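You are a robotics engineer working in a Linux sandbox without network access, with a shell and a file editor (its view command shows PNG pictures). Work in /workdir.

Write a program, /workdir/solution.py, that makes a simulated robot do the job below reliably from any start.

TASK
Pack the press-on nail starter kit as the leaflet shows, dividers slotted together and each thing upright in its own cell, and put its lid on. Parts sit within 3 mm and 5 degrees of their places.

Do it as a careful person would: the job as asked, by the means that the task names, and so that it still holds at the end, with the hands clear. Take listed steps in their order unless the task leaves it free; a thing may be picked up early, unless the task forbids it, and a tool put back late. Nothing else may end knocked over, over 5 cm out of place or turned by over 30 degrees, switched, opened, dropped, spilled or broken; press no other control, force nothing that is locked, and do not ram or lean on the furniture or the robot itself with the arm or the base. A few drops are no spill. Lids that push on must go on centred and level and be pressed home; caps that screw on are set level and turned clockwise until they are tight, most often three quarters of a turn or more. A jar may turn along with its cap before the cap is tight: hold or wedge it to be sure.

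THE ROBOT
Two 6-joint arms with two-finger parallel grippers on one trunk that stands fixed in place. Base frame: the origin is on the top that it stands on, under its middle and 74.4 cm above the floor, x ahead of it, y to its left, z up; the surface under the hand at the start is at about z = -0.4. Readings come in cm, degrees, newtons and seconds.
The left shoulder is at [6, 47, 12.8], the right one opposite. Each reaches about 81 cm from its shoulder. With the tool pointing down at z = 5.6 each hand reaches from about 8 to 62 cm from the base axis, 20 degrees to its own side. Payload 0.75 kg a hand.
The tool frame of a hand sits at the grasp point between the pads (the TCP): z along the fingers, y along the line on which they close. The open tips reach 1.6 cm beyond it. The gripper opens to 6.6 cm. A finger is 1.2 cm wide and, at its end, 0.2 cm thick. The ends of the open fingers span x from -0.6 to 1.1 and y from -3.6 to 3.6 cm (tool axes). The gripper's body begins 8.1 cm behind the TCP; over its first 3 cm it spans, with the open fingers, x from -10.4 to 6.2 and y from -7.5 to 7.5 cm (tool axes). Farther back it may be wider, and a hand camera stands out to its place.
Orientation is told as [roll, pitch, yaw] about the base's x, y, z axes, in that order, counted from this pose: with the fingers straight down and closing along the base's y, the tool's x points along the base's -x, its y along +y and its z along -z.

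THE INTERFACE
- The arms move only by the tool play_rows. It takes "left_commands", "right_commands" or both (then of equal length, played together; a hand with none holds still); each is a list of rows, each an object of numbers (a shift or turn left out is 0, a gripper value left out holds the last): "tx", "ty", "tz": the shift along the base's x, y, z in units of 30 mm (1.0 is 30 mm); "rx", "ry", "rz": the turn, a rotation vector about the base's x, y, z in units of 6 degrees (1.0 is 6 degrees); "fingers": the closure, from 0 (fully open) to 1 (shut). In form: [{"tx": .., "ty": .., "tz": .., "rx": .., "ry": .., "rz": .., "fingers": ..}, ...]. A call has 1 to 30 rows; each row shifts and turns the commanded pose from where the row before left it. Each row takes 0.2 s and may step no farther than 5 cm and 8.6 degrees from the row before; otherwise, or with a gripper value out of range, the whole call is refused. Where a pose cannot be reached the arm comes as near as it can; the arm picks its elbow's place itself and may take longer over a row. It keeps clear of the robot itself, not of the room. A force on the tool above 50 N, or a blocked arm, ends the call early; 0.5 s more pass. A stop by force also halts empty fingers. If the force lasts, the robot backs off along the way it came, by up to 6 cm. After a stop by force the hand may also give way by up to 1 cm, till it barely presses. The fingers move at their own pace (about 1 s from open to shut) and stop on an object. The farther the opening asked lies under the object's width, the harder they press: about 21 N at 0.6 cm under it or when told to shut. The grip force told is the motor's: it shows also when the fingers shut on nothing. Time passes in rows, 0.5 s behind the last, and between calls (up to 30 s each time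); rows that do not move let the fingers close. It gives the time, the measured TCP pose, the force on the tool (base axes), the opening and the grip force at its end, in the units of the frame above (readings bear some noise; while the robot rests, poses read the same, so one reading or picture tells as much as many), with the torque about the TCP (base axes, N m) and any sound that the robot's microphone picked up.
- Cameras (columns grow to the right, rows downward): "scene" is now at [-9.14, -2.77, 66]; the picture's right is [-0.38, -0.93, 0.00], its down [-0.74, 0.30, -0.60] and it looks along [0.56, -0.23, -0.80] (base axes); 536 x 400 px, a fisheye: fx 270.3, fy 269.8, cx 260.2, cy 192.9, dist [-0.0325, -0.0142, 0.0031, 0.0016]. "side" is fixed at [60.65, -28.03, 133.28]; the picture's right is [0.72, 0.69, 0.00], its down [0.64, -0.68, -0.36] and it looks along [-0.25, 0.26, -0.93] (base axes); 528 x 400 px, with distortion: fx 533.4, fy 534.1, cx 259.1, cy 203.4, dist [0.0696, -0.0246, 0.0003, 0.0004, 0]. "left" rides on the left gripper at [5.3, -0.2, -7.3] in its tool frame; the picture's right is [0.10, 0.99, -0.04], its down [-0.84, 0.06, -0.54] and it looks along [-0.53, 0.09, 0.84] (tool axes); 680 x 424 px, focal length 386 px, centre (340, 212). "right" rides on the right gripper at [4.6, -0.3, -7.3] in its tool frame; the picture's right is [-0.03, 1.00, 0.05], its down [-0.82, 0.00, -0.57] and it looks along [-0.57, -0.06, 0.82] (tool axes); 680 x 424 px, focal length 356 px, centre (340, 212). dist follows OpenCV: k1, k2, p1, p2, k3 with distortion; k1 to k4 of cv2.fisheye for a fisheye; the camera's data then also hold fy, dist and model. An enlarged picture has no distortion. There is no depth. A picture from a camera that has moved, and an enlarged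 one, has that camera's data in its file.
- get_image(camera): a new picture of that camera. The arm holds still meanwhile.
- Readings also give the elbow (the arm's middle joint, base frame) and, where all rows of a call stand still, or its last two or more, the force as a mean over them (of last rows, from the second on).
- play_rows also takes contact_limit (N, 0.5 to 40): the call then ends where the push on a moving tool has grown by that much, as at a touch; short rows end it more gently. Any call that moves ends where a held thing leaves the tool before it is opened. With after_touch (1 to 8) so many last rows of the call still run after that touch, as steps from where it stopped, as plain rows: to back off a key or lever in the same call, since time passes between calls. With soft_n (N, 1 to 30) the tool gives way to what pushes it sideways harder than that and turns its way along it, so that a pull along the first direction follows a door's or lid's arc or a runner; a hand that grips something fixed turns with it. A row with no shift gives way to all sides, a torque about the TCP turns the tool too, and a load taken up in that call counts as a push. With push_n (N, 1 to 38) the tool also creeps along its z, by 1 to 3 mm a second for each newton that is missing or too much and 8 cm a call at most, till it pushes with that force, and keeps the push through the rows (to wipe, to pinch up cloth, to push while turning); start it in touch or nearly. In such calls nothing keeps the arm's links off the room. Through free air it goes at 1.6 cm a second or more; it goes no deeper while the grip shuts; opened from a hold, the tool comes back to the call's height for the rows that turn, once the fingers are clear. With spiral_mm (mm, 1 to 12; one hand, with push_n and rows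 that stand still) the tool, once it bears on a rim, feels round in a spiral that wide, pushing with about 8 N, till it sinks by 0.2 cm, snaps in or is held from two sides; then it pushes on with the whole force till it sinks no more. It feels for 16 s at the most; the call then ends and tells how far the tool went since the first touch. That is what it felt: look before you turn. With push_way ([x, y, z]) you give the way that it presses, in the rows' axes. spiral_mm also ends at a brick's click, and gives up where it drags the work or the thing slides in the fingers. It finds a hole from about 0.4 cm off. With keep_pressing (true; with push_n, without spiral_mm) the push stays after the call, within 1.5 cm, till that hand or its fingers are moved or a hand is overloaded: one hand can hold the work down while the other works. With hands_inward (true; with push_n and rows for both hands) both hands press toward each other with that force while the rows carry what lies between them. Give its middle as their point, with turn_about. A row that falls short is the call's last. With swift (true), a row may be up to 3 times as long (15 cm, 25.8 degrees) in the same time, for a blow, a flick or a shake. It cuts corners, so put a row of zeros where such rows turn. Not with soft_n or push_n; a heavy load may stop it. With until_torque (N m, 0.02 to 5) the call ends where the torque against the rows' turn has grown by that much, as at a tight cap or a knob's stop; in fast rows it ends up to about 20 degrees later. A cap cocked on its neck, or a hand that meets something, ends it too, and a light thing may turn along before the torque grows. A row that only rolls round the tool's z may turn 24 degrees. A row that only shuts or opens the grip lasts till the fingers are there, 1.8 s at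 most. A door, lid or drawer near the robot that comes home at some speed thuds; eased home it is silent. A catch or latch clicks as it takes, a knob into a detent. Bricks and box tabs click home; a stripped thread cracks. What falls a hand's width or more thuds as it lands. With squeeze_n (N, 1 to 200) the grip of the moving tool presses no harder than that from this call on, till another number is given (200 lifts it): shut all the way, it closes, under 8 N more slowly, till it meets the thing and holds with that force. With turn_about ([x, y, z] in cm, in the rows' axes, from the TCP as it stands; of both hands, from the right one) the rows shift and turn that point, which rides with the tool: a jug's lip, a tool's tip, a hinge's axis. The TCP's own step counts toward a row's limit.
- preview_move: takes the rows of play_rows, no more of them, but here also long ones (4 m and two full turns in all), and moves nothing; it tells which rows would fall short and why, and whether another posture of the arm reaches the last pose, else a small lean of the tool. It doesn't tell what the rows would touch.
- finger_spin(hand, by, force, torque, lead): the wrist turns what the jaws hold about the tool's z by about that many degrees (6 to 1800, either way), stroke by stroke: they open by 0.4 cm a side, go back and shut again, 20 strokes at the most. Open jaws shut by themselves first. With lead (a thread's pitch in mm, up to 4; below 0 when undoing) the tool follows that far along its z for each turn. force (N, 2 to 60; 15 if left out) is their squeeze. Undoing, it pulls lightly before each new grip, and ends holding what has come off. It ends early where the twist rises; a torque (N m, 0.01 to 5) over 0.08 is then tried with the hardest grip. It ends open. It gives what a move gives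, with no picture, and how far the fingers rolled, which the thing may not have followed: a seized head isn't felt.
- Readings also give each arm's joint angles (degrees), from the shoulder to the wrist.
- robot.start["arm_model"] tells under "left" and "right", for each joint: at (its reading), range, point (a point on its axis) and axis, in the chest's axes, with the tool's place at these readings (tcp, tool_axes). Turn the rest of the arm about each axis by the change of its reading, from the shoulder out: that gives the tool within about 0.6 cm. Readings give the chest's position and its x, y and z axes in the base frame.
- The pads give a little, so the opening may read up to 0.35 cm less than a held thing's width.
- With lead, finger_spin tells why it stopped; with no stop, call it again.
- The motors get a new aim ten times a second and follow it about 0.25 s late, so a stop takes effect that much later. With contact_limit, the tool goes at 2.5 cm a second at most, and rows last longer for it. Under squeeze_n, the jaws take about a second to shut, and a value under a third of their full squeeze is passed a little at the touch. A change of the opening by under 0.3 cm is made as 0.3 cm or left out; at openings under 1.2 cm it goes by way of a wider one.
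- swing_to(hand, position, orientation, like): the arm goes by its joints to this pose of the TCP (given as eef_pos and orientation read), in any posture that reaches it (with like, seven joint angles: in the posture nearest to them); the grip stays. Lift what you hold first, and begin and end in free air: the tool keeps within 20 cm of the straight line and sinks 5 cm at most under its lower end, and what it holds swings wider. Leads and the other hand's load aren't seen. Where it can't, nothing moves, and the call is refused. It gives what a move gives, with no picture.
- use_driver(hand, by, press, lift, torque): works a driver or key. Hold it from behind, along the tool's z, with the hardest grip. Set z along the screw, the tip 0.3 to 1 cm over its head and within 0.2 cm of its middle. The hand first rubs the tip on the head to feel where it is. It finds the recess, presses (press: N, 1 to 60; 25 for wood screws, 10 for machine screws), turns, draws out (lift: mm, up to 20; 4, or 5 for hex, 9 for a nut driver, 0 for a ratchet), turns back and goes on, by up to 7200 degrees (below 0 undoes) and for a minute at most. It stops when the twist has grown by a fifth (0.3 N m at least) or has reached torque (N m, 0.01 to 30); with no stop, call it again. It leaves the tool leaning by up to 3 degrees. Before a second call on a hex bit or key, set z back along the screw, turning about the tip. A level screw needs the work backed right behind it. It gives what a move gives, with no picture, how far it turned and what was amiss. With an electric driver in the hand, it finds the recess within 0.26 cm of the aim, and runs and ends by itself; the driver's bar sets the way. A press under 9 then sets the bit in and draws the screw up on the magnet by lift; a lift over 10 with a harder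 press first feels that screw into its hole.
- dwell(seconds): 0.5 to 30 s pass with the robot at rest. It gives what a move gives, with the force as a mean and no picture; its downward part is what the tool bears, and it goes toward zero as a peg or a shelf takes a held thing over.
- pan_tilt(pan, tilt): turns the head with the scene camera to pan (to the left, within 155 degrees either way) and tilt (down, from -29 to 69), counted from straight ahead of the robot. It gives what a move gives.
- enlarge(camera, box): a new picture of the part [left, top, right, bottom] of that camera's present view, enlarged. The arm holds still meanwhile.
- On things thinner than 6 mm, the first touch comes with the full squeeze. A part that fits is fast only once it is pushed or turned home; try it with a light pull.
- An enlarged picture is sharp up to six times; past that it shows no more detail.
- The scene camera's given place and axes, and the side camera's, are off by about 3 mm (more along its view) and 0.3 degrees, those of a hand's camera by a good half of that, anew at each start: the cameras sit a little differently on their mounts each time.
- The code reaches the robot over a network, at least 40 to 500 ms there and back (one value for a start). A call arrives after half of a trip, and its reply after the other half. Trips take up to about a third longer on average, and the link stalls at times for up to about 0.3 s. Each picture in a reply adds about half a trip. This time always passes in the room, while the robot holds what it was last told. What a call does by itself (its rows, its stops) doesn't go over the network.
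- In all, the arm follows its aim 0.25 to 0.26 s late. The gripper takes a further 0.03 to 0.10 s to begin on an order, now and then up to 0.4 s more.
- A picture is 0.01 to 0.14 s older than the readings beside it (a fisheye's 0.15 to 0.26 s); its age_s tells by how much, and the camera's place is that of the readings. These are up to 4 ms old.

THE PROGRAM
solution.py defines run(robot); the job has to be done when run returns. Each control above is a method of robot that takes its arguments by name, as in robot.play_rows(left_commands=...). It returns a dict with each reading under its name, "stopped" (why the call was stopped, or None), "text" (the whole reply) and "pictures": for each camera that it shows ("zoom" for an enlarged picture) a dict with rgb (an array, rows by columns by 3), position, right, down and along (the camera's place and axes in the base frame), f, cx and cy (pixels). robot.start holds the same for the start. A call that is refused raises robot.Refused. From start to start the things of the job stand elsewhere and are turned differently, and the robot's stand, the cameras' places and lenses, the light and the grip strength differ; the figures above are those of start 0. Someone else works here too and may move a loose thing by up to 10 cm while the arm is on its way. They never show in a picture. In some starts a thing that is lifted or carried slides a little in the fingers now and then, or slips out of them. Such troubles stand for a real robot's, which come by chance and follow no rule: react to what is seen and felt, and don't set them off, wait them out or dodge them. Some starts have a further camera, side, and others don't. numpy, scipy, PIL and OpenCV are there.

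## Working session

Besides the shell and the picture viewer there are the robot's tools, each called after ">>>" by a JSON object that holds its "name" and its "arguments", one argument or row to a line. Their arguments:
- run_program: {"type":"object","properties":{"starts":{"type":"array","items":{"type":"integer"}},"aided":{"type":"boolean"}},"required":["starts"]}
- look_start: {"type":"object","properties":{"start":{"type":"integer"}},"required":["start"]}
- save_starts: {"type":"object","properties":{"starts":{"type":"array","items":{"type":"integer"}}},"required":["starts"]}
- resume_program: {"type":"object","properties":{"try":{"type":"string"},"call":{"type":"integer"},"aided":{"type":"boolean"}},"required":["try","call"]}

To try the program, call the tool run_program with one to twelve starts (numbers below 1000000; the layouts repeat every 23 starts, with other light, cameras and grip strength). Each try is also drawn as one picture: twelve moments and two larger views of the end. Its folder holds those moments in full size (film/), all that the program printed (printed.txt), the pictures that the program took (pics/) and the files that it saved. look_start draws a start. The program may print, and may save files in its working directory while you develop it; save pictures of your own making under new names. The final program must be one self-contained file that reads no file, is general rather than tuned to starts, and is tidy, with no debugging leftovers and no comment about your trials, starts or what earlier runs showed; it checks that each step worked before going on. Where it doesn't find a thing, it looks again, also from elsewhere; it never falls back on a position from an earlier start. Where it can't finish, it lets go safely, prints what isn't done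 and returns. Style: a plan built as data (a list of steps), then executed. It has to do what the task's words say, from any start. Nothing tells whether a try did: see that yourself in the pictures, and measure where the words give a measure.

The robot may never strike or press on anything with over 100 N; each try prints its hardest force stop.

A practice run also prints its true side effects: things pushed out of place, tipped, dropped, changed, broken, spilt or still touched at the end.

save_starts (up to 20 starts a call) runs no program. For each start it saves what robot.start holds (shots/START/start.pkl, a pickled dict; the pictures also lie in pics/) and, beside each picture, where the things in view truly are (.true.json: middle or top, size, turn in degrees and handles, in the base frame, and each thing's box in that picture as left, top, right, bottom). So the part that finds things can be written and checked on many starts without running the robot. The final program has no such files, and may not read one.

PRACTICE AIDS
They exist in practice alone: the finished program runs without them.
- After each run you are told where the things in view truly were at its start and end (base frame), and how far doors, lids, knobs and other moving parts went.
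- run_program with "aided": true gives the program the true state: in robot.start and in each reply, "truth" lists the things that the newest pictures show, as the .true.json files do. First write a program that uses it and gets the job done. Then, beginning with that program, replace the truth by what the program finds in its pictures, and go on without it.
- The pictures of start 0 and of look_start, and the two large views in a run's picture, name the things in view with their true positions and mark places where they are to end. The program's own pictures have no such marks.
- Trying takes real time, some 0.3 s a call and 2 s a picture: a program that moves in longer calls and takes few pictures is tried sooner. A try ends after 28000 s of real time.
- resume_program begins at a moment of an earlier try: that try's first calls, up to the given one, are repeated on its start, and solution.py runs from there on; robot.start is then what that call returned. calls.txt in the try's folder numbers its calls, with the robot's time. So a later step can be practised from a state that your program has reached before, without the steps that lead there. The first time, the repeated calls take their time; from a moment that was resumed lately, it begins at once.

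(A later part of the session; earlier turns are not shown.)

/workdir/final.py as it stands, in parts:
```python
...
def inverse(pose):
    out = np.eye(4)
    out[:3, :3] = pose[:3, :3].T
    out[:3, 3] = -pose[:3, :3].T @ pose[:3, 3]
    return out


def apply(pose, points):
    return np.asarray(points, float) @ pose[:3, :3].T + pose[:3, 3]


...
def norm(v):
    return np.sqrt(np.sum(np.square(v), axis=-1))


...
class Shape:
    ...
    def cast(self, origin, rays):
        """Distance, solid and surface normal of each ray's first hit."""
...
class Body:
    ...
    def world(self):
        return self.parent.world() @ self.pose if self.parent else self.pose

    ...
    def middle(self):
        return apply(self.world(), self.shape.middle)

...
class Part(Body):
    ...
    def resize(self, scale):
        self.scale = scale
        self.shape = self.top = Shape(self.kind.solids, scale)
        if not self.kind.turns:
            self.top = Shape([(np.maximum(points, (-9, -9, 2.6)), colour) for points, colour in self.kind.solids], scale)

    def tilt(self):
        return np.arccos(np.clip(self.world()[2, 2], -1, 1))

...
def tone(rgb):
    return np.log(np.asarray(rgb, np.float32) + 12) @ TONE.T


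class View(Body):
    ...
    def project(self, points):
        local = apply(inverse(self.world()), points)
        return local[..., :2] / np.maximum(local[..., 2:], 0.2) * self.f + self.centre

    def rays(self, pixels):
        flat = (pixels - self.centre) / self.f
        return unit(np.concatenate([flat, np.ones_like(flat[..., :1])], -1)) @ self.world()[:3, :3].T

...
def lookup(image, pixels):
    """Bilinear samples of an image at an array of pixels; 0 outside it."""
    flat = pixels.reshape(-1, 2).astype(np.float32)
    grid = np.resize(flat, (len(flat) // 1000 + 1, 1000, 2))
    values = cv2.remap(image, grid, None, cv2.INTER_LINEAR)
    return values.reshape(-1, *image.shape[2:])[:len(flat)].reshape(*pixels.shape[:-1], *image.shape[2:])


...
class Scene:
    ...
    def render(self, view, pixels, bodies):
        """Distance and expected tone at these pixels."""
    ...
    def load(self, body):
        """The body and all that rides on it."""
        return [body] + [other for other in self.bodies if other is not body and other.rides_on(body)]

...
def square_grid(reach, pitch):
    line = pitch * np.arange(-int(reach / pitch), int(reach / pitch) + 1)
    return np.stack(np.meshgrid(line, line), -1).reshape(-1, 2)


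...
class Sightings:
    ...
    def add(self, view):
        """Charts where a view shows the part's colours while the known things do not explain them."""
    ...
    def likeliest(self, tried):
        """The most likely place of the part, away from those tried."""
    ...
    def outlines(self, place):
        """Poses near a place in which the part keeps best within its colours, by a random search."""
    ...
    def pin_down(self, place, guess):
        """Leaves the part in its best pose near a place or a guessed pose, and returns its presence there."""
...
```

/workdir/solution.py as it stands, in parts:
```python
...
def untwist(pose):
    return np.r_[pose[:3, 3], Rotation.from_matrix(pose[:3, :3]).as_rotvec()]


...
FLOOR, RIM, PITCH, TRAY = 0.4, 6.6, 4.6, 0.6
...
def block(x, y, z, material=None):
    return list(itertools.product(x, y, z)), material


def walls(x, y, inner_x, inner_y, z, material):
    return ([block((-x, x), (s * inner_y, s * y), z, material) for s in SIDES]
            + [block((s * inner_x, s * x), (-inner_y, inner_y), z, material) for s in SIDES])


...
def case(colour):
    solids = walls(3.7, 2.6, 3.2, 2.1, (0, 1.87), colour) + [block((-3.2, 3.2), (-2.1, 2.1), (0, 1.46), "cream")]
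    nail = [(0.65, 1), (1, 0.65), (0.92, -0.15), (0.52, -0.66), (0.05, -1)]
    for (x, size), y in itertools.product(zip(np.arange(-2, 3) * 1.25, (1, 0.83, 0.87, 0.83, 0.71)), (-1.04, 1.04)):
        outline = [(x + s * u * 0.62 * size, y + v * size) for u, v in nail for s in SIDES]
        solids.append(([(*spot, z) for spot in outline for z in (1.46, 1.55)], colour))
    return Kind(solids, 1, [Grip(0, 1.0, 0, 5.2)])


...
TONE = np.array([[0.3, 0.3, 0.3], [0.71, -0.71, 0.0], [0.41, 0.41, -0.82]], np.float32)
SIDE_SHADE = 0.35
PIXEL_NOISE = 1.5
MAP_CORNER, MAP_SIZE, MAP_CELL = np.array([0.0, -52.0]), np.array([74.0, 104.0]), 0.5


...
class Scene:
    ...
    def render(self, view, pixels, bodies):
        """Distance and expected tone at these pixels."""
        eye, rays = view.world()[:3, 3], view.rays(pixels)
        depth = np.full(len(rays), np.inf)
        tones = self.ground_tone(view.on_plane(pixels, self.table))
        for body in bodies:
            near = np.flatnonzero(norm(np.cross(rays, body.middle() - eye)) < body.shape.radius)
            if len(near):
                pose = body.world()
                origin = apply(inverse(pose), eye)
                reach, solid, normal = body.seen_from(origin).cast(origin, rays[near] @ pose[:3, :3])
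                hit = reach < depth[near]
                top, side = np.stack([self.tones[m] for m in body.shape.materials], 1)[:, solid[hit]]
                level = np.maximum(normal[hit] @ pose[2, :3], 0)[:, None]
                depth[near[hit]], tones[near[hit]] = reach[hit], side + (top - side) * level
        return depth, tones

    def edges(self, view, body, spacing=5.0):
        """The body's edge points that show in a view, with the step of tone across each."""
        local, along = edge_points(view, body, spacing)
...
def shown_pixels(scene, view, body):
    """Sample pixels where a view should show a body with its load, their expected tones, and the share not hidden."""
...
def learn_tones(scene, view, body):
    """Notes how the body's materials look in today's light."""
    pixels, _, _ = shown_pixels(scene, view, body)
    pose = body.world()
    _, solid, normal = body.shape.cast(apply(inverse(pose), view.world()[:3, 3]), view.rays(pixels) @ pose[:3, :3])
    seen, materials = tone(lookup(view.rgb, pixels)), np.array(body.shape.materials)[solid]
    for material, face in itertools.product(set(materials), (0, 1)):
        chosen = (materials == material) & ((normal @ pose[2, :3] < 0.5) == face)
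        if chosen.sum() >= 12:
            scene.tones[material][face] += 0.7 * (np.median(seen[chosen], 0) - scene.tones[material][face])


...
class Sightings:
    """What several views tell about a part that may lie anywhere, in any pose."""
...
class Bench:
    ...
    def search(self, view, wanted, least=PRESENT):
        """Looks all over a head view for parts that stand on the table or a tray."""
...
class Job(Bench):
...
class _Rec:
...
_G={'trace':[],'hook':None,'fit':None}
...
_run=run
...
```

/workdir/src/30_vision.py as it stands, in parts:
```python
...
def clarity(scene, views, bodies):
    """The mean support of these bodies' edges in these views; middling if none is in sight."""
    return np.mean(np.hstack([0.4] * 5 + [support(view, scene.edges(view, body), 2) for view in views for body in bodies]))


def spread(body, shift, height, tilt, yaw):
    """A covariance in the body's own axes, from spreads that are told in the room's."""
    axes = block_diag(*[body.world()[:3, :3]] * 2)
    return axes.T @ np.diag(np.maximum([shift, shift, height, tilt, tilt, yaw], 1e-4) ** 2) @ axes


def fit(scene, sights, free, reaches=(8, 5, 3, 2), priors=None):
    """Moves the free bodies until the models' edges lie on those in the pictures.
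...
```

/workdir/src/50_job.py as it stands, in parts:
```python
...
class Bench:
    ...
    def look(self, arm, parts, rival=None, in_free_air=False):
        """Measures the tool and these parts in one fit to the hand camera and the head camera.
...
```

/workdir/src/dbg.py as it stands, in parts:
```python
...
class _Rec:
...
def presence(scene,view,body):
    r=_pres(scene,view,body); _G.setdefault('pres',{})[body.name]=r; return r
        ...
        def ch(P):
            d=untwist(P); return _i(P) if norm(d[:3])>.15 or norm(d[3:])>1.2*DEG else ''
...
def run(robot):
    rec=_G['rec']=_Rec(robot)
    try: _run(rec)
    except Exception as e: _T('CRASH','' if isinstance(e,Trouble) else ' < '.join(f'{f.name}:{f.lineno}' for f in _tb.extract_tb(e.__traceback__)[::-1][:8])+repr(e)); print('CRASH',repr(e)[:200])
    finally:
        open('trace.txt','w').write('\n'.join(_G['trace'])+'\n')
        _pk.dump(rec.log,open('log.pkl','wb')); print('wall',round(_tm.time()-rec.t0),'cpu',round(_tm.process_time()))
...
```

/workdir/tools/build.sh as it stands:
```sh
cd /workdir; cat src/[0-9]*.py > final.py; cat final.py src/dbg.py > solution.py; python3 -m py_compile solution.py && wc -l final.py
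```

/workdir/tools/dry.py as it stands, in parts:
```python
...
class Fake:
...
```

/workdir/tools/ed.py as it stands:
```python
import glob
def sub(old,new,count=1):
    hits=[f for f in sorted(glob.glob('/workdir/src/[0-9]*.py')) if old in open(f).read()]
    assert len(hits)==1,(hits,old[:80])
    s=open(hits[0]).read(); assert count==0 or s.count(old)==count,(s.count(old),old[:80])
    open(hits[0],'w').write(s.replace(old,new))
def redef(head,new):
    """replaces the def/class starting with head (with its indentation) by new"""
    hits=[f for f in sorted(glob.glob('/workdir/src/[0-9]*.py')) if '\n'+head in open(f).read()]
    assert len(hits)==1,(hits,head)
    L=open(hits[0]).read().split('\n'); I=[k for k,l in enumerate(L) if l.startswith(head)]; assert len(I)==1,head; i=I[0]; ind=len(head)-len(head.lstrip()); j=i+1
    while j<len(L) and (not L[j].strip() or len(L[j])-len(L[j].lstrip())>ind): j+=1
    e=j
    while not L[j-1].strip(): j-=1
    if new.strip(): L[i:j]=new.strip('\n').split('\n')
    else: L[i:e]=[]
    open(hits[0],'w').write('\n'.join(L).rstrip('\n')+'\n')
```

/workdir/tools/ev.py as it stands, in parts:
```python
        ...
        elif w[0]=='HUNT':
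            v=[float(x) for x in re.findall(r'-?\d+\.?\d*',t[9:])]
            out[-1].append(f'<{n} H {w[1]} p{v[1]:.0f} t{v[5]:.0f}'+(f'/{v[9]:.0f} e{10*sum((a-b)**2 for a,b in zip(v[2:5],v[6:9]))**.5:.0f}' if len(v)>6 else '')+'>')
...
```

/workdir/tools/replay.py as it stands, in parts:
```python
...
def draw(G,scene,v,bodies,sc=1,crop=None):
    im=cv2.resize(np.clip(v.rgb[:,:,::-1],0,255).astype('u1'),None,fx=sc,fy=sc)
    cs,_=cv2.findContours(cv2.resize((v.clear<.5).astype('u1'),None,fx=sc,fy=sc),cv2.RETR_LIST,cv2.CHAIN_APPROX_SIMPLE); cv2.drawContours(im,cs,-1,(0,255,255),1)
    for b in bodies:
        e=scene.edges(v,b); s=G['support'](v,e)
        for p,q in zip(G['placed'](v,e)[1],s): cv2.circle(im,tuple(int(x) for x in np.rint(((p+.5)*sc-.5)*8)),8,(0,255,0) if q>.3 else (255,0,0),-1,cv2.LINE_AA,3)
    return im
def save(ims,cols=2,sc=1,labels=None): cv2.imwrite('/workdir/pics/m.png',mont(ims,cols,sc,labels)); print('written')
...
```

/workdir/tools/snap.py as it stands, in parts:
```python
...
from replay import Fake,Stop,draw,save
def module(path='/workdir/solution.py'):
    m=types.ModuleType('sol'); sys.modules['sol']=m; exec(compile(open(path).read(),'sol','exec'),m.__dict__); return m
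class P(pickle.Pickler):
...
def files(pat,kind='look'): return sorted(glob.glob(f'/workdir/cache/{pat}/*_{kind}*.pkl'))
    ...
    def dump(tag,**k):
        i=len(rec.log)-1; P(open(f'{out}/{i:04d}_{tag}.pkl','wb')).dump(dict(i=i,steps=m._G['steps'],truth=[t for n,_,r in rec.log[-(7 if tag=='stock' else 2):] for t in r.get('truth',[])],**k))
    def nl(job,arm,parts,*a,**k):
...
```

```bash
cd /workdir && python3 - <<'E'
import pickle,numpy as np
np.set_printoptions(precision=1,suppress=True,linewidth=200)
L=pickle.load(open('/workdir/runs/017_start16/log.pkl','rb'))
for i in list(range(1225,1280)):
    n,k,r=L[i]
    if 'right_commands' in k:
        R=np.array([[x.get(a,0) for a in ('tx','ty','tz','rx','ry','rz')] for x in k['right_commands']]).sum(0)*[3,3,3,6,6,6]
        print(i,len(k['right_commands']),R,r['right_eef_pos'],r['right_orientation'],r['right_joint angles'],[l[:150] for l in r['text'].split('\n') if not l.startswith(('left','right_','clock','chest','head','right joints','truth'))][:2])
print(L[0][2]['arm_model']['right']['range'])
E
awk '$1>=1225 && $1<=1269' runs/017_start16/trace.txt | cut -c1-140
```

```text
1227 30 [27.6 -7.  -8.7 -1.7 -1.9 36. ] [35.43, -59.52, 29.08] [-2.9, 2.3, 150.1] [-24.7, -8.2, 0.0, 87.3, 2.7, 98.3, -174.5] ['right hand out of reach, approached as far as the arm can: row 5 (row 5: joint 6 at its end (1 is at the shoulder); short by 0.6 cm and 4.0 degrees)']
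1228 9 [  6.8   4.6  -3.8   2.6   1.9 -36. ] [41.99, -54.92, 25.27] [-2.1, -0.1, 115.1] [-13.1, 0.9, 0.0, 84.3, 1.4, 93.2, -128.2] []
1230 22 [-31.5   7.6  -2.2  -5.6  -3.1 127.8] [35.93, -56.61, 27.97] [-2.1, 2.4, 155.6] [-19.0, -9.6, 0.0, 90.9, 1.9, 96.1, -174.5] ['right hand out of reach, approached as far as the arm can: row 6 (row 6: joint 6 at its end (1 is at the shoulder); short by 1.3 cm and 7.0 degrees)']
1232 30 [  4.9   0.    8.2   3.3   0.8 -53.1] [35.88, -56.6, 27.98] [-2.1, 2.3, 155.6] [-19.0, -9.6, 0.0, 90.9, 1.9, 96.3, -174.5] ['right hand out of reach, approached as far as the arm can: row 1 (row 1: joint 6 at its end (1 is at the shoulder); short by 4.5 cm and 6.0 degrees)']
1233 30 [ -15.1   13.6   -7.3    3.2   12.  -114. ] [20.8, -43.15, 21.37] [5.8, 0.5, 42.1] [8.6, -37.4, 0.0, 125.5, 4.6, 95.5, -33.2] []
1234 5 [ -2.    0.5  -0.8  -0.3   1.3 -12.2] [18.93, -42.53, 20.58] [6.0, 1.8, 29.9] [11.5, -40.9, 0.0, 128.8, 5.2, 95.7, -18.0] []
1236 21 [17.8  8.8  1.9  4.3 -8.8 97.1] [36.43, -33.78, 22.08] [0.8, -1.6, 127.1] [22.6, -4.5, 0.0, 96.7, 1.3, 89.0, -104.6] []
1238 16 [ -4.4 -31.1  -0.7  -0.5  -6.8  69. ] [37.2, -45.09, 24.72] [-0.4, -0.2, 177.5] [3.2, -8.7, 0.0, 96.2, 0.4, 92.7, -174.3] ['right hand out of reach, approached as far as the arm can: row 7 (row 7: joint 6 at its end (1 is at the shoulder); short by 0.7 cm and 3.0 degrees)']
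1240 30 [  2.   11.9   5.7  -0.9   1.8 -27.4] [37.25, -45.09, 25.02] [-0.4, -0.1, 177.5] [3.2, -8.7, 0.0, 95.6, 0.4, 93.0, -174.3] ['right hand out of reach, approached as far as the arm can: row 1 (row 1: joint 6 at its end (1 is at the shoulder); short by 1.3 cm and 8.0 degrees)']
1241 30 [ -11.5    8.2   -5.2    3.2   10.1 -143.3] [25.99, -37.09, 20.41] [5.7, -0.7, 35.2] [21.3, -25.4, 0.0, 119.5, 5.7, 86.5, -14.4] []
1242 3 [-0.8  0.2 -0.3 -0.   0.9 -9.2] [25.21, -36.81, 20.04] [6.1, 0.2, 26.0] [22.4, -26.4, 0.0, 121.0, 6.0, 86.0, -4.1] []
1244 16 [  6.2 -17.6  13.1   0.  -10.   65.1] [31.35, -54.06, 32.77] [-0.5, -2.7, 92.1] [-17.7, -15.0, 0.0, 86.8, 2.9, 108.7, -108.9] []
1248 18 [  3.8   1.5 -11.9  -4.5  -5.7 124.3] [34.66, -58.83, 34.13] [-1.7, -0.2, 151.6] [-23.5, -5.5, 0.0, 74.3, 1.8, 111.2, -174.5] ['right hand out of reach, approached as far as the arm can: row 8 (row 8: joint 6 at its end (1 is at the shoulder); short by 0.7 cm and 6.0 degrees)']
1250 30 [  4.5   2.2  10.4   0.8   2.4 -51.9] [34.75, -58.87, 34.35] [-1.7, -0.2, 151.6] [-23.5, -5.2, 0.0, 73.5, 1.8, 111.7, -174.5] ['right hand out of reach, approached as far as the arm can: row 1 (row 1: joint 6 at its end (1 is at the shoulder); short by 4.1 cm and 6.0 degrees)']
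1251 30 [ -15.2   15.2   -9.1    2.4    9.9 -113.8] [19.53, -44.05, 25.74] [5.6, -0.5, 38.5] [5.2, -40.0, 0.0, 118.5, 5.0, 104.2, -32.3] []
1252 6 [ -2.5   0.6  -1.2  -0.4   1.4 -14.5] [17.02, -43.41, 24.61] [5.8, 0.7, 23.7] [8.7, -45.2, 0.0, 123.0, 5.6, 104.4, -13.7] []
1254 16 [ 17.2 -11.4  -1.3   2.5  -9.2  74.3] [34.12, -54.75, 22.83] [0.4, -2.9, 98.5] [-17.1, -11.7, 0.0, 102.9, 2.4, 90.5, -115.7] []
1256 15 [ -3.7  -8.2  -1.6  -2.5  -6.7 104.3] [34.08, -62.88, 25.59] [-1.6, -1.2, 144.0] [-30.6, -6.1, 0.0, 91.8, 1.7, 95.4, -174.5] ['right hand out of reach, approached as far as the arm can: row 6 (row 6: joint 6 at its end (1 is at the shoulder); short by 0.4 cm and 2.0 degrees)']
1258 30 [  5.1   1.2   7.1   0.1   2.9 -52.3] [34.2, -63.06, 25.77] [-1.4, -1.1, 144.0] [-30.6, -5.8, 0.0, 91.1, 1.5, 95.7, -174.5] ['right hand out of reach, approached as far as the arm can: row 1 (row 1: joint 6 at its end (1 is at the shoulder); short by 4.1 cm and 5.0 degrees)']
1259 30 [ -15.4   17.7   -5.9    2.3    8.5 -109.5] [18.96, -45.58, 20.43] [5.2, -0.9, 35.1] [-1.0, -43.3, 0.0, 130.3, 4.7, 95.4, -35.8] []
1260 8 [ -3.6   1.1  -1.   -0.3   1.9 -18.5] [15.53, -44.52, 19.43] [5.4, 0.6, 16.6] [4.3, -50.9, 0.0, 135.2, 5.1, 97.5, -11.7] []
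1262 23 [26.2  8.8  2.1  2.4 -9.5 96.6] [41.42, -36.04, 20.84] [0.4, -3.5, 113.4] [15.4, 2.8, 0.0, 90.5, 3.4, 87.6, -98.2] []
1264 19 [-13.6 -39.4  -1.6  -2.6  -7.4  58.2] [40.55, -50.86, 23.32] [-2.1, -2.5, 166.7] [-7.7, -0.8, 0.0, 90.0, 2.3, 93.0, -174.3] ['right hand out of reach, approached as far as the arm can: row 8 (row 8: joint 6 at its end (1 is at the shoulder); short by 2.3 cm and 8.0 degrees)']
1266 30 [  7.7  14.2   5.5  -0.9   4.5 -18.2] [40.59, -50.84, 23.59] [-2.2, -2.4, 166.7] [-7.7, -0.8, 0.0, 89.6, 2.4, 93.3, -174.3] ['right hand out of reach, approached as far as the arm can: row 1 (row 1: joint 6 at its end (1 is at the shoulder); short by 1.5 cm and 8.0 degrees)']
1267 30 [ -10.8    9.4   -5.     2.     8.5 -149.1] [30.03, -41.38, 19.4] [4.4, -0.4, 18.3] [9.7, -20.8, 0.0, 117.8, 4.4, 83.3, -9.2] []
1268 4 [ -1.1   0.5  -0.4   0.3   1.  -12.6] [29.02, -41.03, 18.85] [4.7, 0.4, 5.9] [10.6, -22.6, 0.0, 120.2, 4.7, 82.4, 4.1] []
1270 30 [ 5.2 -6.6 -3.  -1.3 -0.8 -8.6] [33.98, -47.68, 16.09] [3.8, 0.6, -2.7] [-4.0, -12.9, 0.0, 117.1, 3.9, 76.5, -2.3] []
1271 3 [ 0.   0.  -2.6 -0.   0.1 -3.6] [33.94, -47.49, 13.81] [3.7, 0.5, -6.2] [-3.6, -12.0, 0.0, 120.7, 3.9, 71.6, 1.3] []
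1274 1 [0 0 0 0 0 0] [33.94, -47.41, 13.67] [3.7, 0.4, -6.6] [-3.5, -11.9, 0.0, 120.9, 3.9, 71.3, 1.8] []
1275 30 [ 1.7 -3.6 -0.3  0.3 -2.4 36.3] [35.7, -51.2, 13.0] [3.9, -1.7, 30.1] [-10.8, -7.0, 0.0, 117.2, 4.3, 71.2, -42.4] []
1276 13 [ -1.7   3.7  -2.9  -0.3   2.8 -36.6] [34.1, -47.42, 10.05] [3.5, 1.1, -6.7] [-3.4, -8.4, 0.0, 124.8, 3.9, 64.5, 1.6] []
1277 1 [ 0.1  0.   0.6  0.3 -1.3  0.1] [34.07, -47.37, 10.49] [3.5, 0.3, -6.7] [-3.3, -9.3, 0.0, 124.9, 3.9, 64.7, 1.6] []
1278 1 [-0.1  0.  -0.  -0.1 -0.4  0.1] [34.06, -47.37, 10.63] [3.6, -0.2, -6.7] [-3.3, -9.8, 0.0, 125.1, 3.9, 64.4, 1.6] []
1279 1 [0. 0. 0. 0. 0. 0.] [34.05, -47.37, 10.63] [3.6, -0.2, -6.7] [-3.3, -9.8, 0.0, 125.1, 3.9, 64.4, 1.6] []
[[-175.0, 175.0], [-104.0, 70.0], [0.0, 0.0], [2.0, 178.0], [-175.0, 175.0], [-105.0, 126.0], [-175.0, 175.0]]
1235 HUNT bas 4 p7 [15.1, -42.5, 2.4] tilt 170 true [35.2, -7.2, 3.0] 0
1243 HUNT bas 7 p12 [14.9, -43.0, 2.2] tilt 20 true [35.2, -7.2, 3.0] 0
1253 HUNT bas 10 p11 [14.9, -43.1, 2.0] tilt 21 true [35.2, -7.2, 3.0] 0
1261 HUNT bas 13 p16 [13.9, -42.1, 0.4] tilt 98 true [35.2, -7.2, 3.0] 0
1269 HUNT bas 16 p17 [13.9, -42.1, 0.5] tilt 99 true [35.2, -7.2, 3.0] 0
1269 STOCK missing [] moved [('base coat', [13.9, -42.1, 0.5], -0.2)]
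1269 STEP lid
1269 pick right 0.19 tilt 0 (30 -39 yaw -93 bend 126) (38 -14 yaw -83 bend 71)
```

```bash
cd /workdir && (for s in 14 16 20 13 11; do python3 tools/snap.py runs/017_start$s >/dev/null 2>&1; done & for s in 17 18 12; do python3 tools/snap.py runs/017_start$s >/dev/null 2>&1; done ) >/dev/null 2>&1 &
sleep 60; cd /workdir; ls cache/017_start14 | tail -12 | tr '\n' ' '; cat > tools/ov.py <<'E'
"""ov.py scale run:call ... overlays of stored looks before the fit"""
import sys; sys.path.insert(0,'/workdir/tools')
from snap import *
m=module(); ims=[]
for a in sys.argv[2:]:
    r,c=a.split(':'); d=load(glob.glob(f'/workdir/cache/{r}/{int(c):04d}_look*')[0])
    for v in (d['head'],d['hand']): ims.append(draw(vars(m),d['job'].scene,v,d['parts'][-1:]))
save(ims,2,float(sys.argv[1]))
E
python3 tools/ov.py .8 017_start14:155
```

```text
0142_look_held2_shortdivider2.pkl 0146_look_held2_shortdivider2.pkl 0152_look_free2_shortdivider2.pkl 0155_look_free1_shortdivider3.pkl 0165_stock.pkl 0169_look_free1_shortdivider3.pkl 0179_stock.pkl 0183_look_free1_shortdivider3.pkl 0193_stock.pkl 0197_look_free1_shortdivider3.pkl 0207_stock.pkl 0211_look_free1_shortdivider3.pkl written
```

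View /workdir/pics/m.png

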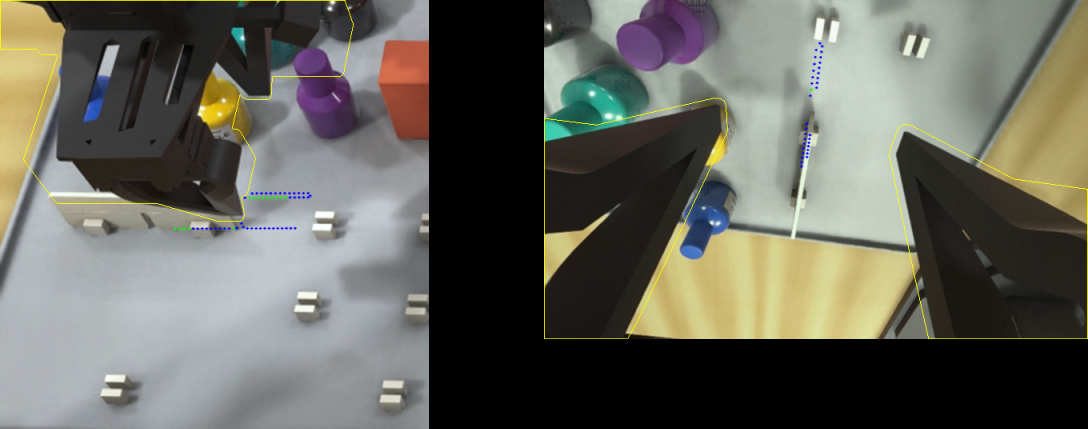

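```bash
cd /workdir && pkill -f tools/snap.py; sleep 1; pkill -f tools/snap.py; sleep 1; pkill -f tools/snap.py;  sleep 1; pkill -f tools/snap.py; sleep 1; pkill -f tools/snap.py; cat > tools/snaph.py <<'E'
"""snaph.py run:stop ... : stores each hunt's views (cache/run/NNNN_hunt.pkl) and the job before each carry_out after a hunt"""
import sys; sys.path.insert(0,'/workdir/tools')
from snap import *
for a in sys.argv[1:]:
    r,_,stop=a.partition(':'); d='/workdir/runs/'+r; out='/workdir/cache/'+r; os.makedirs(out,exist_ok=True)
    m=module(d+'/solution.py'); rec=m._G['rec']=m._Rec(Fake(d,int(stop) if stop else None)); pd=m.Sightings.pin_down; co=m.Job.carry_out; st={'n':{},'h':0}
    def dump(tag,**k):
        i=len(rec.log)-1; job=m._G['job']; ref=job.head.reference; job.head.reference=None
        P(open(f'{out}/{i:04d}_{tag}.pkl','wb')).dump(dict(i=i,job=job,steps=m._G['steps'],truth=[t for n,_,r in rec.log[-3:] for t in r.get('truth',[])],**k)); job.head.reference=ref
    def npd(S,place,guess):
        n=st['n'][S.part.name]=st['n'].get(S.part.name,0)+1
        if n==1: dump('hunt',part=S.part,views=list(S.charts),place=place,guess=guess); st['h']=1
        return pd(S,place,guess)
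    def nco(job,step):
        if st['h']: dump('plan',step=step); st['h']=0
        return co(job,step)
    m.Sightings.pin_down=npd; m.Job.carry_out=nco
    try: m._run(rec)
    except (Stop,Exception) as e: print(a,len(rec.log),repr(e))
E
rm -rf cache/014_* cache/017_start1[3678] cache/017_start20 cache/017_start11 cache/017_start12; (python3 tools/snaph.py 017_start11:800 017_start12:660 017_start13:880 017_start15:865 017_start16:960 & python3 tools/snaph.py 017_start17:630 017_start18:850 017_start20:650 017_start21:815; wait) 2>&1 | tail; ls cache/017*/*hunt* | wc -l
```

```text
Still running in the background as job /tmp/bash_jobs.1000/d8471238e714 (pid 6270).
```

```bash
cd /workdir && cat /tmp/bash_jobs.1000/d8471238e714/stdout; cat > tools/h1.py <<'E'
"""h1.py [-v] run[:call] ... re-runs stored hunts under the new code"""
import sys,time; sys.path.insert(0,'/workdir/tools')
from snap import *
m=module(); ims=[]; cv2=m.cv2; show='-v' in sys.argv; out=[]
for a in [a for a in sys.argv[1:] if a!='-v']:
  r,_,c=a.partition(':')
  for f in files(r if '_' in r else '017_start'+r,'hunt'):
    if c and int(c)!=int(os.path.basename(f)[:4]): continue
    d=load(f); job,part,views=d['job'],d['part'],d['views']; m._G['job']=job
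    S=m.Sightings(job.scene,part,views[0])
    for v in views[1:]: S.add(v)
    p=S.likeliest([]); S.pin_down(p,d['guess']); t=m._G['trace'][-1]
    v=[float(x) for x in m.__dict__.setdefault('re',__import__('re')).findall(r'-?\d+\.?\d*',t.split('HUNT')[1][4:])]
    e=np.array(v[2:5])-v[6:9]; B=[t for t in d['truth'] if 'box' in t['name']]
    if B: e-=job.parts['box'].middle()-B[-1]['centre']
    out.append(f"{f.split('start')[1][:7]} {part.name[:3]} p{v[1]:.0f} t{v[5]:.0f}/{v[9]:.0f} e{10*m.norm(e):.0f}")
    for v in views[:4]*show:
        R=int(1.3*part.shape.radius*v.f/m.norm(part.middle()-v.world()[:3,3]))+8
        c0=np.clip(v.project(np.array(p)).astype(int),R,v.size-R); im=draw(vars(m),job.scene,v,[part],2); ch=cv2.resize(S.charts[v][...,0],None,fx=6,fy=6)
        sl=np.s_[2*(c0[1]-R):2*(c0[1]+R),2*(c0[0]-R):2*(c0[0]+R)]; ims.append(cv2.resize(np.hstack([im[sl],np.repeat(np.clip(80+170*ch[sl],0,255).astype('u1')[...,None],3,2)]),(340,170),interpolation=cv2.INTER_AREA))
print(' | '.join(out))
if show: save(ims,4)
E
python3 tools/h1.py -v 16:531 18:535 17:357 20:232 13:874 16:362
```

```text
017_start17:630 631 Stop()
017_start18:850 851 Stop()
017_start20:650 651 Stop()
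017_start21:815 816 Stop()
017_start11:800 801 Stop()
017_start12:660 661 Stop()
017_start13:880 881 Stop()
017_start15:865 866 Stop()
017_start16:960 961 Stop()
43
16/0531 bas p10 t8/0 e7 | 18/0535 bas p7 t96/0 e488 | 17/0357 lot p19 t19/164 e27 | 20/0232 glu p16 t0/0 e1 | 13/0874 red p14 t178/180 e1 | 16/0362 buf p43 t49/131 e1
written
```

View /workdir/pics/m.png

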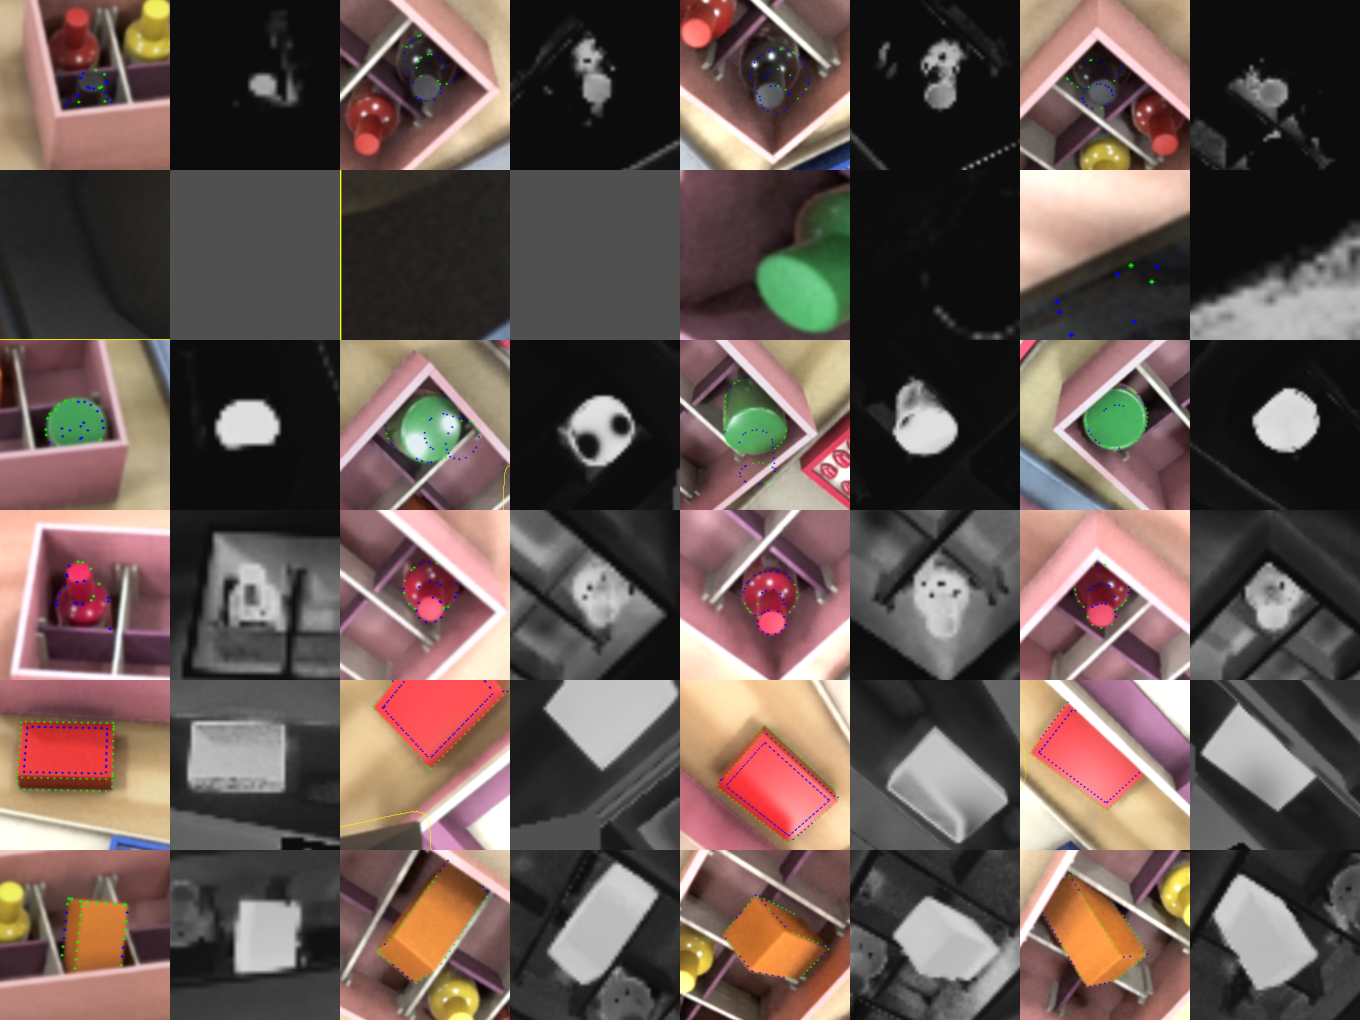

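```bash
cd /workdir && cat > tools/shade.py <<'E'
import sys,collections; sys.path.insert(0,'/workdir/tools')
from snap import *
m=module(); A=collections.defaultdict(list)
for pat in ('015_start2','015_start3','015_start7','016_start1','016_start5'):
  for f in files(pat,'look_free2'):
    if not any(k in f for k in('longdiv','divider3','glue','lotion','glitter')): continue
    d=load(f); job=d['job']; sc=job.scene; box=job.parts['box']
    try: job.look(d['arm'],d['parts'],*d['a'],**d['k'])
    except m.Trouble: continue
    for vn in('head','hand'):
        v=d[vn]; px=m.square_grid(340,4)+v.size/2; px=px[m.lookup(v.clear,px)>.99]
        dep,exp=sc.render(v,px,sc.bodies); seen=m.tone(m.lookup(v.rgb,px)); eye=v.world()[:3,3]; rays=v.rays(px)
        off=np.median((seen-exp)[np.isinf(dep)],0)
        for b in sc.load(box):
            P=b.world(); r,s,n=b.shape.cast(m.apply(m.inverse(P),eye),rays@P[:3,:3]); k=np.isfinite(r)&(r<=dep+1e-3)
            L=m.apply(m.inverse(box.world()),eye+rays[k]*r[k,None])/box.scale; ins=(abs(L[:,0])<9.11)&(abs(L[:,1])<4.51)&(L[:,2]<6.55)
            top=n[k,2]>.5; mat=np.array(b.shape.materials)[s[k]]; D=(seen-exp-off)[k]
            for mt in set(mat):
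              for t in(0,1):
                for zb in range(-1,4):
                    q=(mat==mt)&(top==t)&((ins&((L[:,2]/1.65).astype(int)==zb)) if zb>=0 else ~ins)
                    if q.sum()>12: A[(mt,t,zb)].append(np.median(D[q],0))
for mt in sorted({k[0] for k in A}):
  for t in(0,1):
    s=[f"{zb}:{' '.join('%.2f'%x for x in np.median(A[mt,t,zb],0))}({np.std([a[0] for a in A[mt,t,zb]]):.1f})" for zb in range(-1,4) if len(A.get((mt,t,zb),[]))>4]
    if s: print(mt,'top' if t else 'side',' | '.join(s))
E
python3 tools/shade.py
```

```text
black side 1:-0.35 0.09 0.11(0.4) | 2:-0.50 0.15 0.09(0.1) | 3:-0.53 0.13 0.08(0.2)
black top 1:-0.29 0.18 0.10(0.1) | 2:-0.32 0.12 0.10(0.0) | 3:0.02 -0.01 -0.04(0.2)
blue side 2:-0.38 0.07 -0.02(0.1) | 3:-0.41 0.04 -0.14(0.1)
blue top 1:-0.33 0.15 0.11(0.1) | 2:-0.32 0.12 0.07(0.1) | 3:-0.06 0.01 -0.02(0.2)
card side 0:-0.68 0.08 0.04(0.3) | 1:-0.45 0.07 0.04(0.2) | 2:-0.34 0.06 0.04(0.2)
card top 2:-0.09 0.02 0.02(0.1)
green side 0:-0.33 0.46 0.06(0.3) | 1:-0.32 0.29 0.09(0.2) | 2:-0.40 -0.06 0.13(0.1) | 3:-0.32 -0.07 0.14(0.1)
green top 1:-0.38 0.16 0.08(0.1) | 2:-0.34 0.08 0.04(0.1) | 3:0.06 0.04 -0.03(0.1)
orange side 1:-0.47 -0.05 -0.13(0.1) | 2:-0.24 -0.01 -0.08(0.1) | 3:-0.16 0.00 0.01(0.1)
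orange top 3:-0.14 -0.01 0.02(0.1)
pink side -1:0.00 -0.00 0.02(0.1) | 0:-0.81 0.02 0.01(0.3) | 1:-0.63 0.02 0.00(0.2) | 2:-0.40 0.02 0.01(0.2) | 3:-0.20 0.02 0.01(0.1)
pink top -1:0.05 -0.03 -0.01(0.1) | 0:-0.81 0.02 0.02(0.4)
purple side 2:-0.43 0.06 -0.01(0.1) | 3:-0.40 0.11 -0.13(0.1)
purple top 1:-0.44 0.01 0.17(0.2) | 2:-0.45 -0.01 0.15(0.1) | 3:0.07 -0.05 0.03(0.1)
red side 0:-0.81 0.07 0.06(0.1) | 1:-0.24 -0.14 -0.01(0.3) | 2:-0.37 0.22 0.20(0.1) | 3:-0.31 0.27 0.23(0.1)
red top 1:-0.35 -0.03 0.00(0.1) | 2:-0.33 0.04 0.04(0.1) | 3:0.01 0.07 -0.01(0.1)
rib side 0:-0.46 -0.00 0.01(0.4) | 1:-0.52 -0.02 0.00(0.3) | 2:-0.36 -0.04 -0.00(0.2)
rib top 2:-0.43 -0.02 -0.01(0.2)
teal side 2:-0.33 -0.15 -0.13(0.1) | 3:-0.36 -0.29 -0.23(0.0)
teal top 1:-0.23 0.14 0.08(0.1) | 2:-0.21 0.07 0.03(0.1) | 3:0.06 -0.11 -0.08(0.1)
wine side 0:-0.37 0.00 0.03(0.3) | 1:-0.29 -0.01 0.01(0.2) | 2:-0.15 0.01 -0.01(0.1)
wine top 2:-0.11 0.01 0.01(0.1)
yellow side 1:-0.30 0.02 -0.12(0.2) | 2:-0.30 0.06 0.41(0.2) | 3:-0.30 0.05 0.57(0.2)
yellow top 1:-0.29 0.01 0.22(0.1) | 2:-0.22 0.02 0.29(0.1) | 3:-0.09 -0.00 0.13(0.2)
```

```bash
cd /workdir && cat > tools/reg.py <<'E'
"""re-runs stored looks; per group: support, bias and rms against the truth (mm)"""
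import sys,re,collections; sys.path.insert(0,'/workdir/tools')
from snap import *
m=module(sys.argv[1]); A=collections.defaultdict(list)
m._i=lambda P:'[%.2f %.2f %.2f|%.1f %.1f %.1f]'%(*m.untwist(P)[:3]*10,*m.untwist(P)[3:]/m.DEG)
for pat in sys.argv[2:] or ('015_start2','015_start3','015_start7:790','016_start1:687','016_start5:600'):
  pat,_,end=pat.partition(':')
  for f in files(pat):
    if end and int(os.path.basename(f)[:4])>int(end): break
    if pat=='016_start1' and 70<int(os.path.basename(f)[:4])<125: continue
    d=load(f)
    try: d['job'].look(d['arm'],d['parts'],*d['a'],**(d['k'] or ({'in_free_air':True} if '015' in pat and 'held' in f and (len(d['parts'])==1 or d['parts'][-1].world()[2,3]>6.3) else {})))
    except m.Trouble: pass
    t=' ; '.join(m._G['trace']); q=re.search(r'(\S+)/(\S+) rel\[(\S+) (\S+) (\S+)\|.*T\[(\S+) (\S+) (\S+)\|',t)
    if 'TROUBLE' in t or re.search(r'SLIDE \S+ \[',t): print(pat,t[:70])
    if q:
        n=d['parts'][-1].name; v=np.array([float(x) if x!='-' else np.nan for x in q.groups()]); A[(n[:3] if d['parts'][-1].kind.turns or n[:3] in'glu bas' else 'bot','held' if 'held' in f else 'free')].append(np.r_[v[:2],v[5:]-v[2:5]])
np.set_printoptions(precision=1,suppress=True)
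for k in sorted(A):
    v=np.array(A[k]); print(*k,len(v),np.nanmean(v[:,:2],0).round().astype(int),v[:,2:].mean(0),np.sqrt((v[:,2:]**2).mean(0)),np.abs(v[:,2:]).max().round(1))
E
sh tools/build.sh; cp solution.py /tmp/old.py; cd tools; cat > e8.py <<'E'
from ed import *
sub('''                depth[near[hit]], tones[near[hit]] = reach[hit], side + (top - side) * level
''','''                depth[near[hit]], tones[near[hit]] = reach[hit], side + (top - side) * level
        for box in {body for body in self.bodies + bodies if body.name == "box"}:
            x, y, z = apply(inverse(box.world()), eye + rays * np.minimum(depth, 200)[:, None]).T / box.scale
            tones += np.outer((RIM - z) * (abs(x) < 9.3) * (abs(y) < 4.7) * (0 < z) * (z < RIM), BOX_SHADE)
''')
sub('SIDE_SHADE = 0.35\n','''SIDE_SHADE = 0.35
# The change of tone for each cm of depth inside the box.
BOX_SHADE = (-0.125, 0.01, 0.008)
''')
sub('''    pixels, _, _ = shown_pixels(scene, view, body)
    pose = body.world()''','''    pixels, expected, _ = shown_pixels(scene, view, body)
    pose = body.world()''')
sub("scene.tones[material][face] += 0.7 * (np.median(seen[chosen], 0) - scene.tones[material][face])","scene.tones[material][face] += 0.7 * np.median((seen - expected)[chosen], 0)")
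sub('''    solids = walls(3.7, 2.6, 3.2, 2.1, (0, 1.87), colour) + [block((-3.2, 3.2), (-2.1, 2.1), (0, 1.46), "cream")]
''','''    solids = walls(3.7, 2.6, 3.2, 2.1, (0, 1.87), colour)
    solids += [block((-3.2, 3.2), (-2.1, 2.1), *layer) for layer in (((0, 0.3), colour), ((0.3, 1.46), "cream"))]
''')
E
python3 e8.py; cd ..; sh tools/build.sh; python3 tools/reg.py /tmp/old.py > /tmp/a.txt & python3 tools/reg.py solution.py > /tmp/b.txt; wait; paste -d'|' <(grep -v start /tmp/a.txt) <(grep -v start /tmp/b.txt | cut -d' ' -f4-); grep start /tmp/a.txt; echo; grep start /tmp/b.txt
```

```text
1832 final.py
1838 final.py
bas free 9 [44 20] [ 0.6 -0.7  0.2] [0.8 0.8 0.5] 1.4|[56 50] [ 0.5 -0.6  0.2] [0.7 0.7 0.5] 1.4
bas held 24 [55 26] [ 0.3 -0.4 -0.0] [1.2 1.2 1.0] 2.6|[47 37] [ 0.3 -0.5 -0.2] [1.2 1.2 1.1] 2.6
bot free 37 [43 52] [ 0.2 -0.1  0.5] [0.4 0.4 0.7] 1.3|[54 61] [ 0.1 -0.1  0.5] [0.4 0.4 0.7] 1.3
bot held 114 [34 25] [0.2 0.2 0.1] [0.7 0.7 1.1] 3.6|[39 38] [0.2 0.2 0.1] [0.7 0.7 1.1] 3.8
buf free 7 [44 43] [0.4 0.1 0.1] [0.5 0.5 0.7] 1.1|[56 51] [0.4 0.1 0.1] [0.5 0.5 0.7] 1.1
buf held 22 [44 28] [ 0.2 -0.1  0.3] [0.7 0.5 0.6] 1.5|[58 43] [ 0.2 -0.2  0.3] [0.6 0.5 0.6] 1.4
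glu free 9 [30 22] [-0.0  0.1  0.1] [0.4 0.6 0.5] 1.0|[43 39] [-0.1 -0.1  0.1] [0.4 0.6 0.5] 1.1
glu held 26 [46 25] [-0.2  0.2 -0.3] [0.4 0.7 0.7] 1.4|[39 43] [-0.1  0.1 -0.3] [0.4 0.6 0.8] 1.9
lid free 2 [78 77] [ 0.2 -0.6  1.4] [0.9 0.6 1.5] 1.7|[78 77] [ 0.2 -0.6  1.4] [0.9 0.6 1.5] 1.7
lid held 4 [70 78] [-0.6 -0.6  1.6] [0.6 0.8 1.9] 3.0|[70 78] [-0.6 -0.6  1.6] [0.6 0.8 1.9] 3.0
lon free 5 [67 73] [ 0.1  0.1 -0.0] [0.5 0.5 0.7] 1.0|[62 80] [ 0.1  0.1 -0.1] [0.5 0.6 0.7] 1.1
lon held 18 [60 60] [ 0.0  0.2 -0.4] [0.5 0.4 0.8] 2.5|[43 70] [-0.0  0.2 -0.4] [0.5 0.4 0.9] 2.7
red free 4 [62 66] [-0.1  0.6  0.5] [0.7 0.8 0.8] 1.4|[62 67] [-0.1  0.6  0.5] [0.7 0.8 0.8] 1.3
red held 12 [53 54] [ 0.3  0.7 -0.8] [0.8 1.2 1.1] 2.7|[53 54] [ 0.3  0.7 -0.8] [0.8 1.2 1.1] 2.7
sho free 17 [64 74] [ 0.1  0.0 -0.1] [0.5 0.7 0.8] 2.0|[71 82] [-0.1  0.2 -0.2] [0.7 0.8 0.8] 2.0
sho held 64 [54 61] [ 0.4 -0.1 -0.0] [1.0 0.5 1.0] 3.6|[57 71] [ 0.4 -0.1 -0.0] [1.0 0.5 1.0] 3.8
upp free 5 [82 83] [-0.3  0.3  0.5] [0.6 0.5 0.5] 1.1|[82 83] [-0.3  0.3  0.5] [0.6 0.5 0.5] 1.1
upp held 10 [75 81] [ 0.0 -0.1 -0.2] [0.5 0.4 0.8] 2.1|[74 82] [ 0.0 -0.1 -0.2] [0.5 0.4 0.8] 2.0
016_start1 676   SLIDE 309>461/822 [0.07 -0.02 -4.80|-0.0 0.0 0.0] ; 676  look  b

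016_start1 676   SLIDE 309>461/823 [0.07 -0.02 -4.80|-0.0 0.0 0.0] ; 676  look  b
```

```bash
cd /workdir && sed -i 's/BOX_SHADE = (-0.125, 0.01, 0.008)/BOX_SHADE = (-0.1, 0.01, 0.008)/' src/30_vision.py && sh tools/build.sh && cat > tools/h3.py <<'E'
import sys,time; sys.path.insert(0,'/workdir/tools')
from snap import *
m=module()
for a in sys.argv[1:]:
    r,c=a.split(':'); d=load(f'/workdir/cache/{r if "_" in r else "017_start"+r}/{int(c):04d}_hunt.pkl'); job,part,views=d['job'],d['part'],d['views']; sc=job.scene
    S=m.Sightings(sc,part,views[0])
    for v in views[1:]: S.add(v)
    print(a,d['place'])
    for P in S.outlines(d['place']):
        part.pose=P; s=f'{part.middle()} t{part.tilt()/m.DEG:.0f}'
        m.fit(sc,[(v,part) for v in views],{part:m.spread(part,.4,.4,.15,.15)},(10,7,5,3))
        print(s,'->',part.middle(),'t%.0f'%(part.tilt()/m.DEG),[round(100*m.presence(sc,v,part)) for v in views],[round(100*m.clarity(sc,[v],[part])) for v in views])
    print(S.debug)
E
python3 tools/h3.py 17:357 16:531 13:506 21:227 11:688
```

```text
1838 final.py
17:357 [28.00 -6.50  5.10]
[28.14 -5.77  5.27] t19 -> [27.94 -5.85  5.13] t19 [36, 10, 13, 32] [51, 27, 27, 45]
[28.02 -6.03  5.24] t17 -> [28.03 -5.92  4.96] t16 [29, 11, 7, 19] [38, 26, 21, 30]
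[27.98 -5.77  5.36] t16 -> [27.95 -5.86  5.13] t18 [35, 9, 16, 28] [47, 23, 35, 43]
[28.15 -5.78  5.29] t20 -> [27.96 -5.84  5.10] t19 [37, 10, 12, 28] [46, 22, 25, 47]
[2.24 2.23 2.23 2.23]
16:531 [35.00 -7.20  4.40]
[34.60 -7.37  3.64] t15 -> [34.42 -7.31  3.49] t16 [6, 8, 12, 11] [34, 25, 24, 37]
[34.52 -7.45  3.97] t13 -> [34.44 -7.51  4.08] t10 [4, 11, 6, 9] [19, 31, 24, 35]
[34.55 -7.45  3.87] t15 -> [34.29 -7.62  3.85] t15 [4, 13, 6, 11] [24, 29, 20, 35]
[34.55 -7.47  3.84] t15 -> [34.31 -7.63  3.94] t16 [6, 11, 5, 6] [20, 32, 22, 29]
[0.16 0.17 0.17 0.17]
13:506 [42.70  5.40  0.90]
[42.07  6.30  2.15] t2 -> [41.96  6.35  1.93] t3 [4, 6, 13, 9] [27, 24, 37, 28]
[42.34  5.67  2.07] t17 -> [42.17  5.75  2.12] t16 [17, 11, 20, 9] [41, 40, 48, 30]
[41.57  5.13  0.92] t94 -> [41.48  4.71  0.83] t91 [0, 3, 7, 8] [33, 31, 30, 35]
[42.30  5.66  2.11] t14 -> [42.13  5.74  2.12] t15 [16, 17, 17, 9] [34, 40, 43, 33]
[0.06 0.06 0.01 0.06]
21:227 [36.40 10.30  1.60]
[36.23 10.44  2.30] t16 -> [35.74 10.53  2.37] t15 [6, 16, 11, 6] [26, 35, 26, 20]
[36.39 10.02  2.31] t44 -> [36.66 10.13  2.40] t48 [8, 4, 9, 2] [29, 16, 29, 18]
[37.08 10.74  1.34] t147 -> [37.42 10.76  0.91] t149 [17, 11, 5, 15] [47, 35, 25, 36]
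[36.28 10.45  2.34] t15 -> [35.88 10.47  2.39] t10 [3, 8, 19, 6] [19, 19, 41, 17]
[1.53 1.52 1.53 1.52]
11:688 [ 46.90 -16.30  -0.50]
[ 43.29 -15.46   3.85] t122 -> [ 43.18 -15.81   4.63] t121 [4, 0, 3, 2] [13, 8, 23, 9]
[ 43.36 -15.44   3.86] t123 -> [ 43.27 -15.51   4.36] t120 [4, 0, 2, 2] [12, 8, 21, 9]
[ 43.49 -16.48   3.83] t125 -> [ 43.62 -16.41   4.33] t122 [5, 3, 3, 2] [11, 11, 28, 8]
[ 43.34 -15.48   3.88] t124 -> [ 43.20 -15.85   4.55] t120 [6, 0, 3, 1] [15, 7, 25, 8]
[1.73 1.72 1.59 1.72]
```

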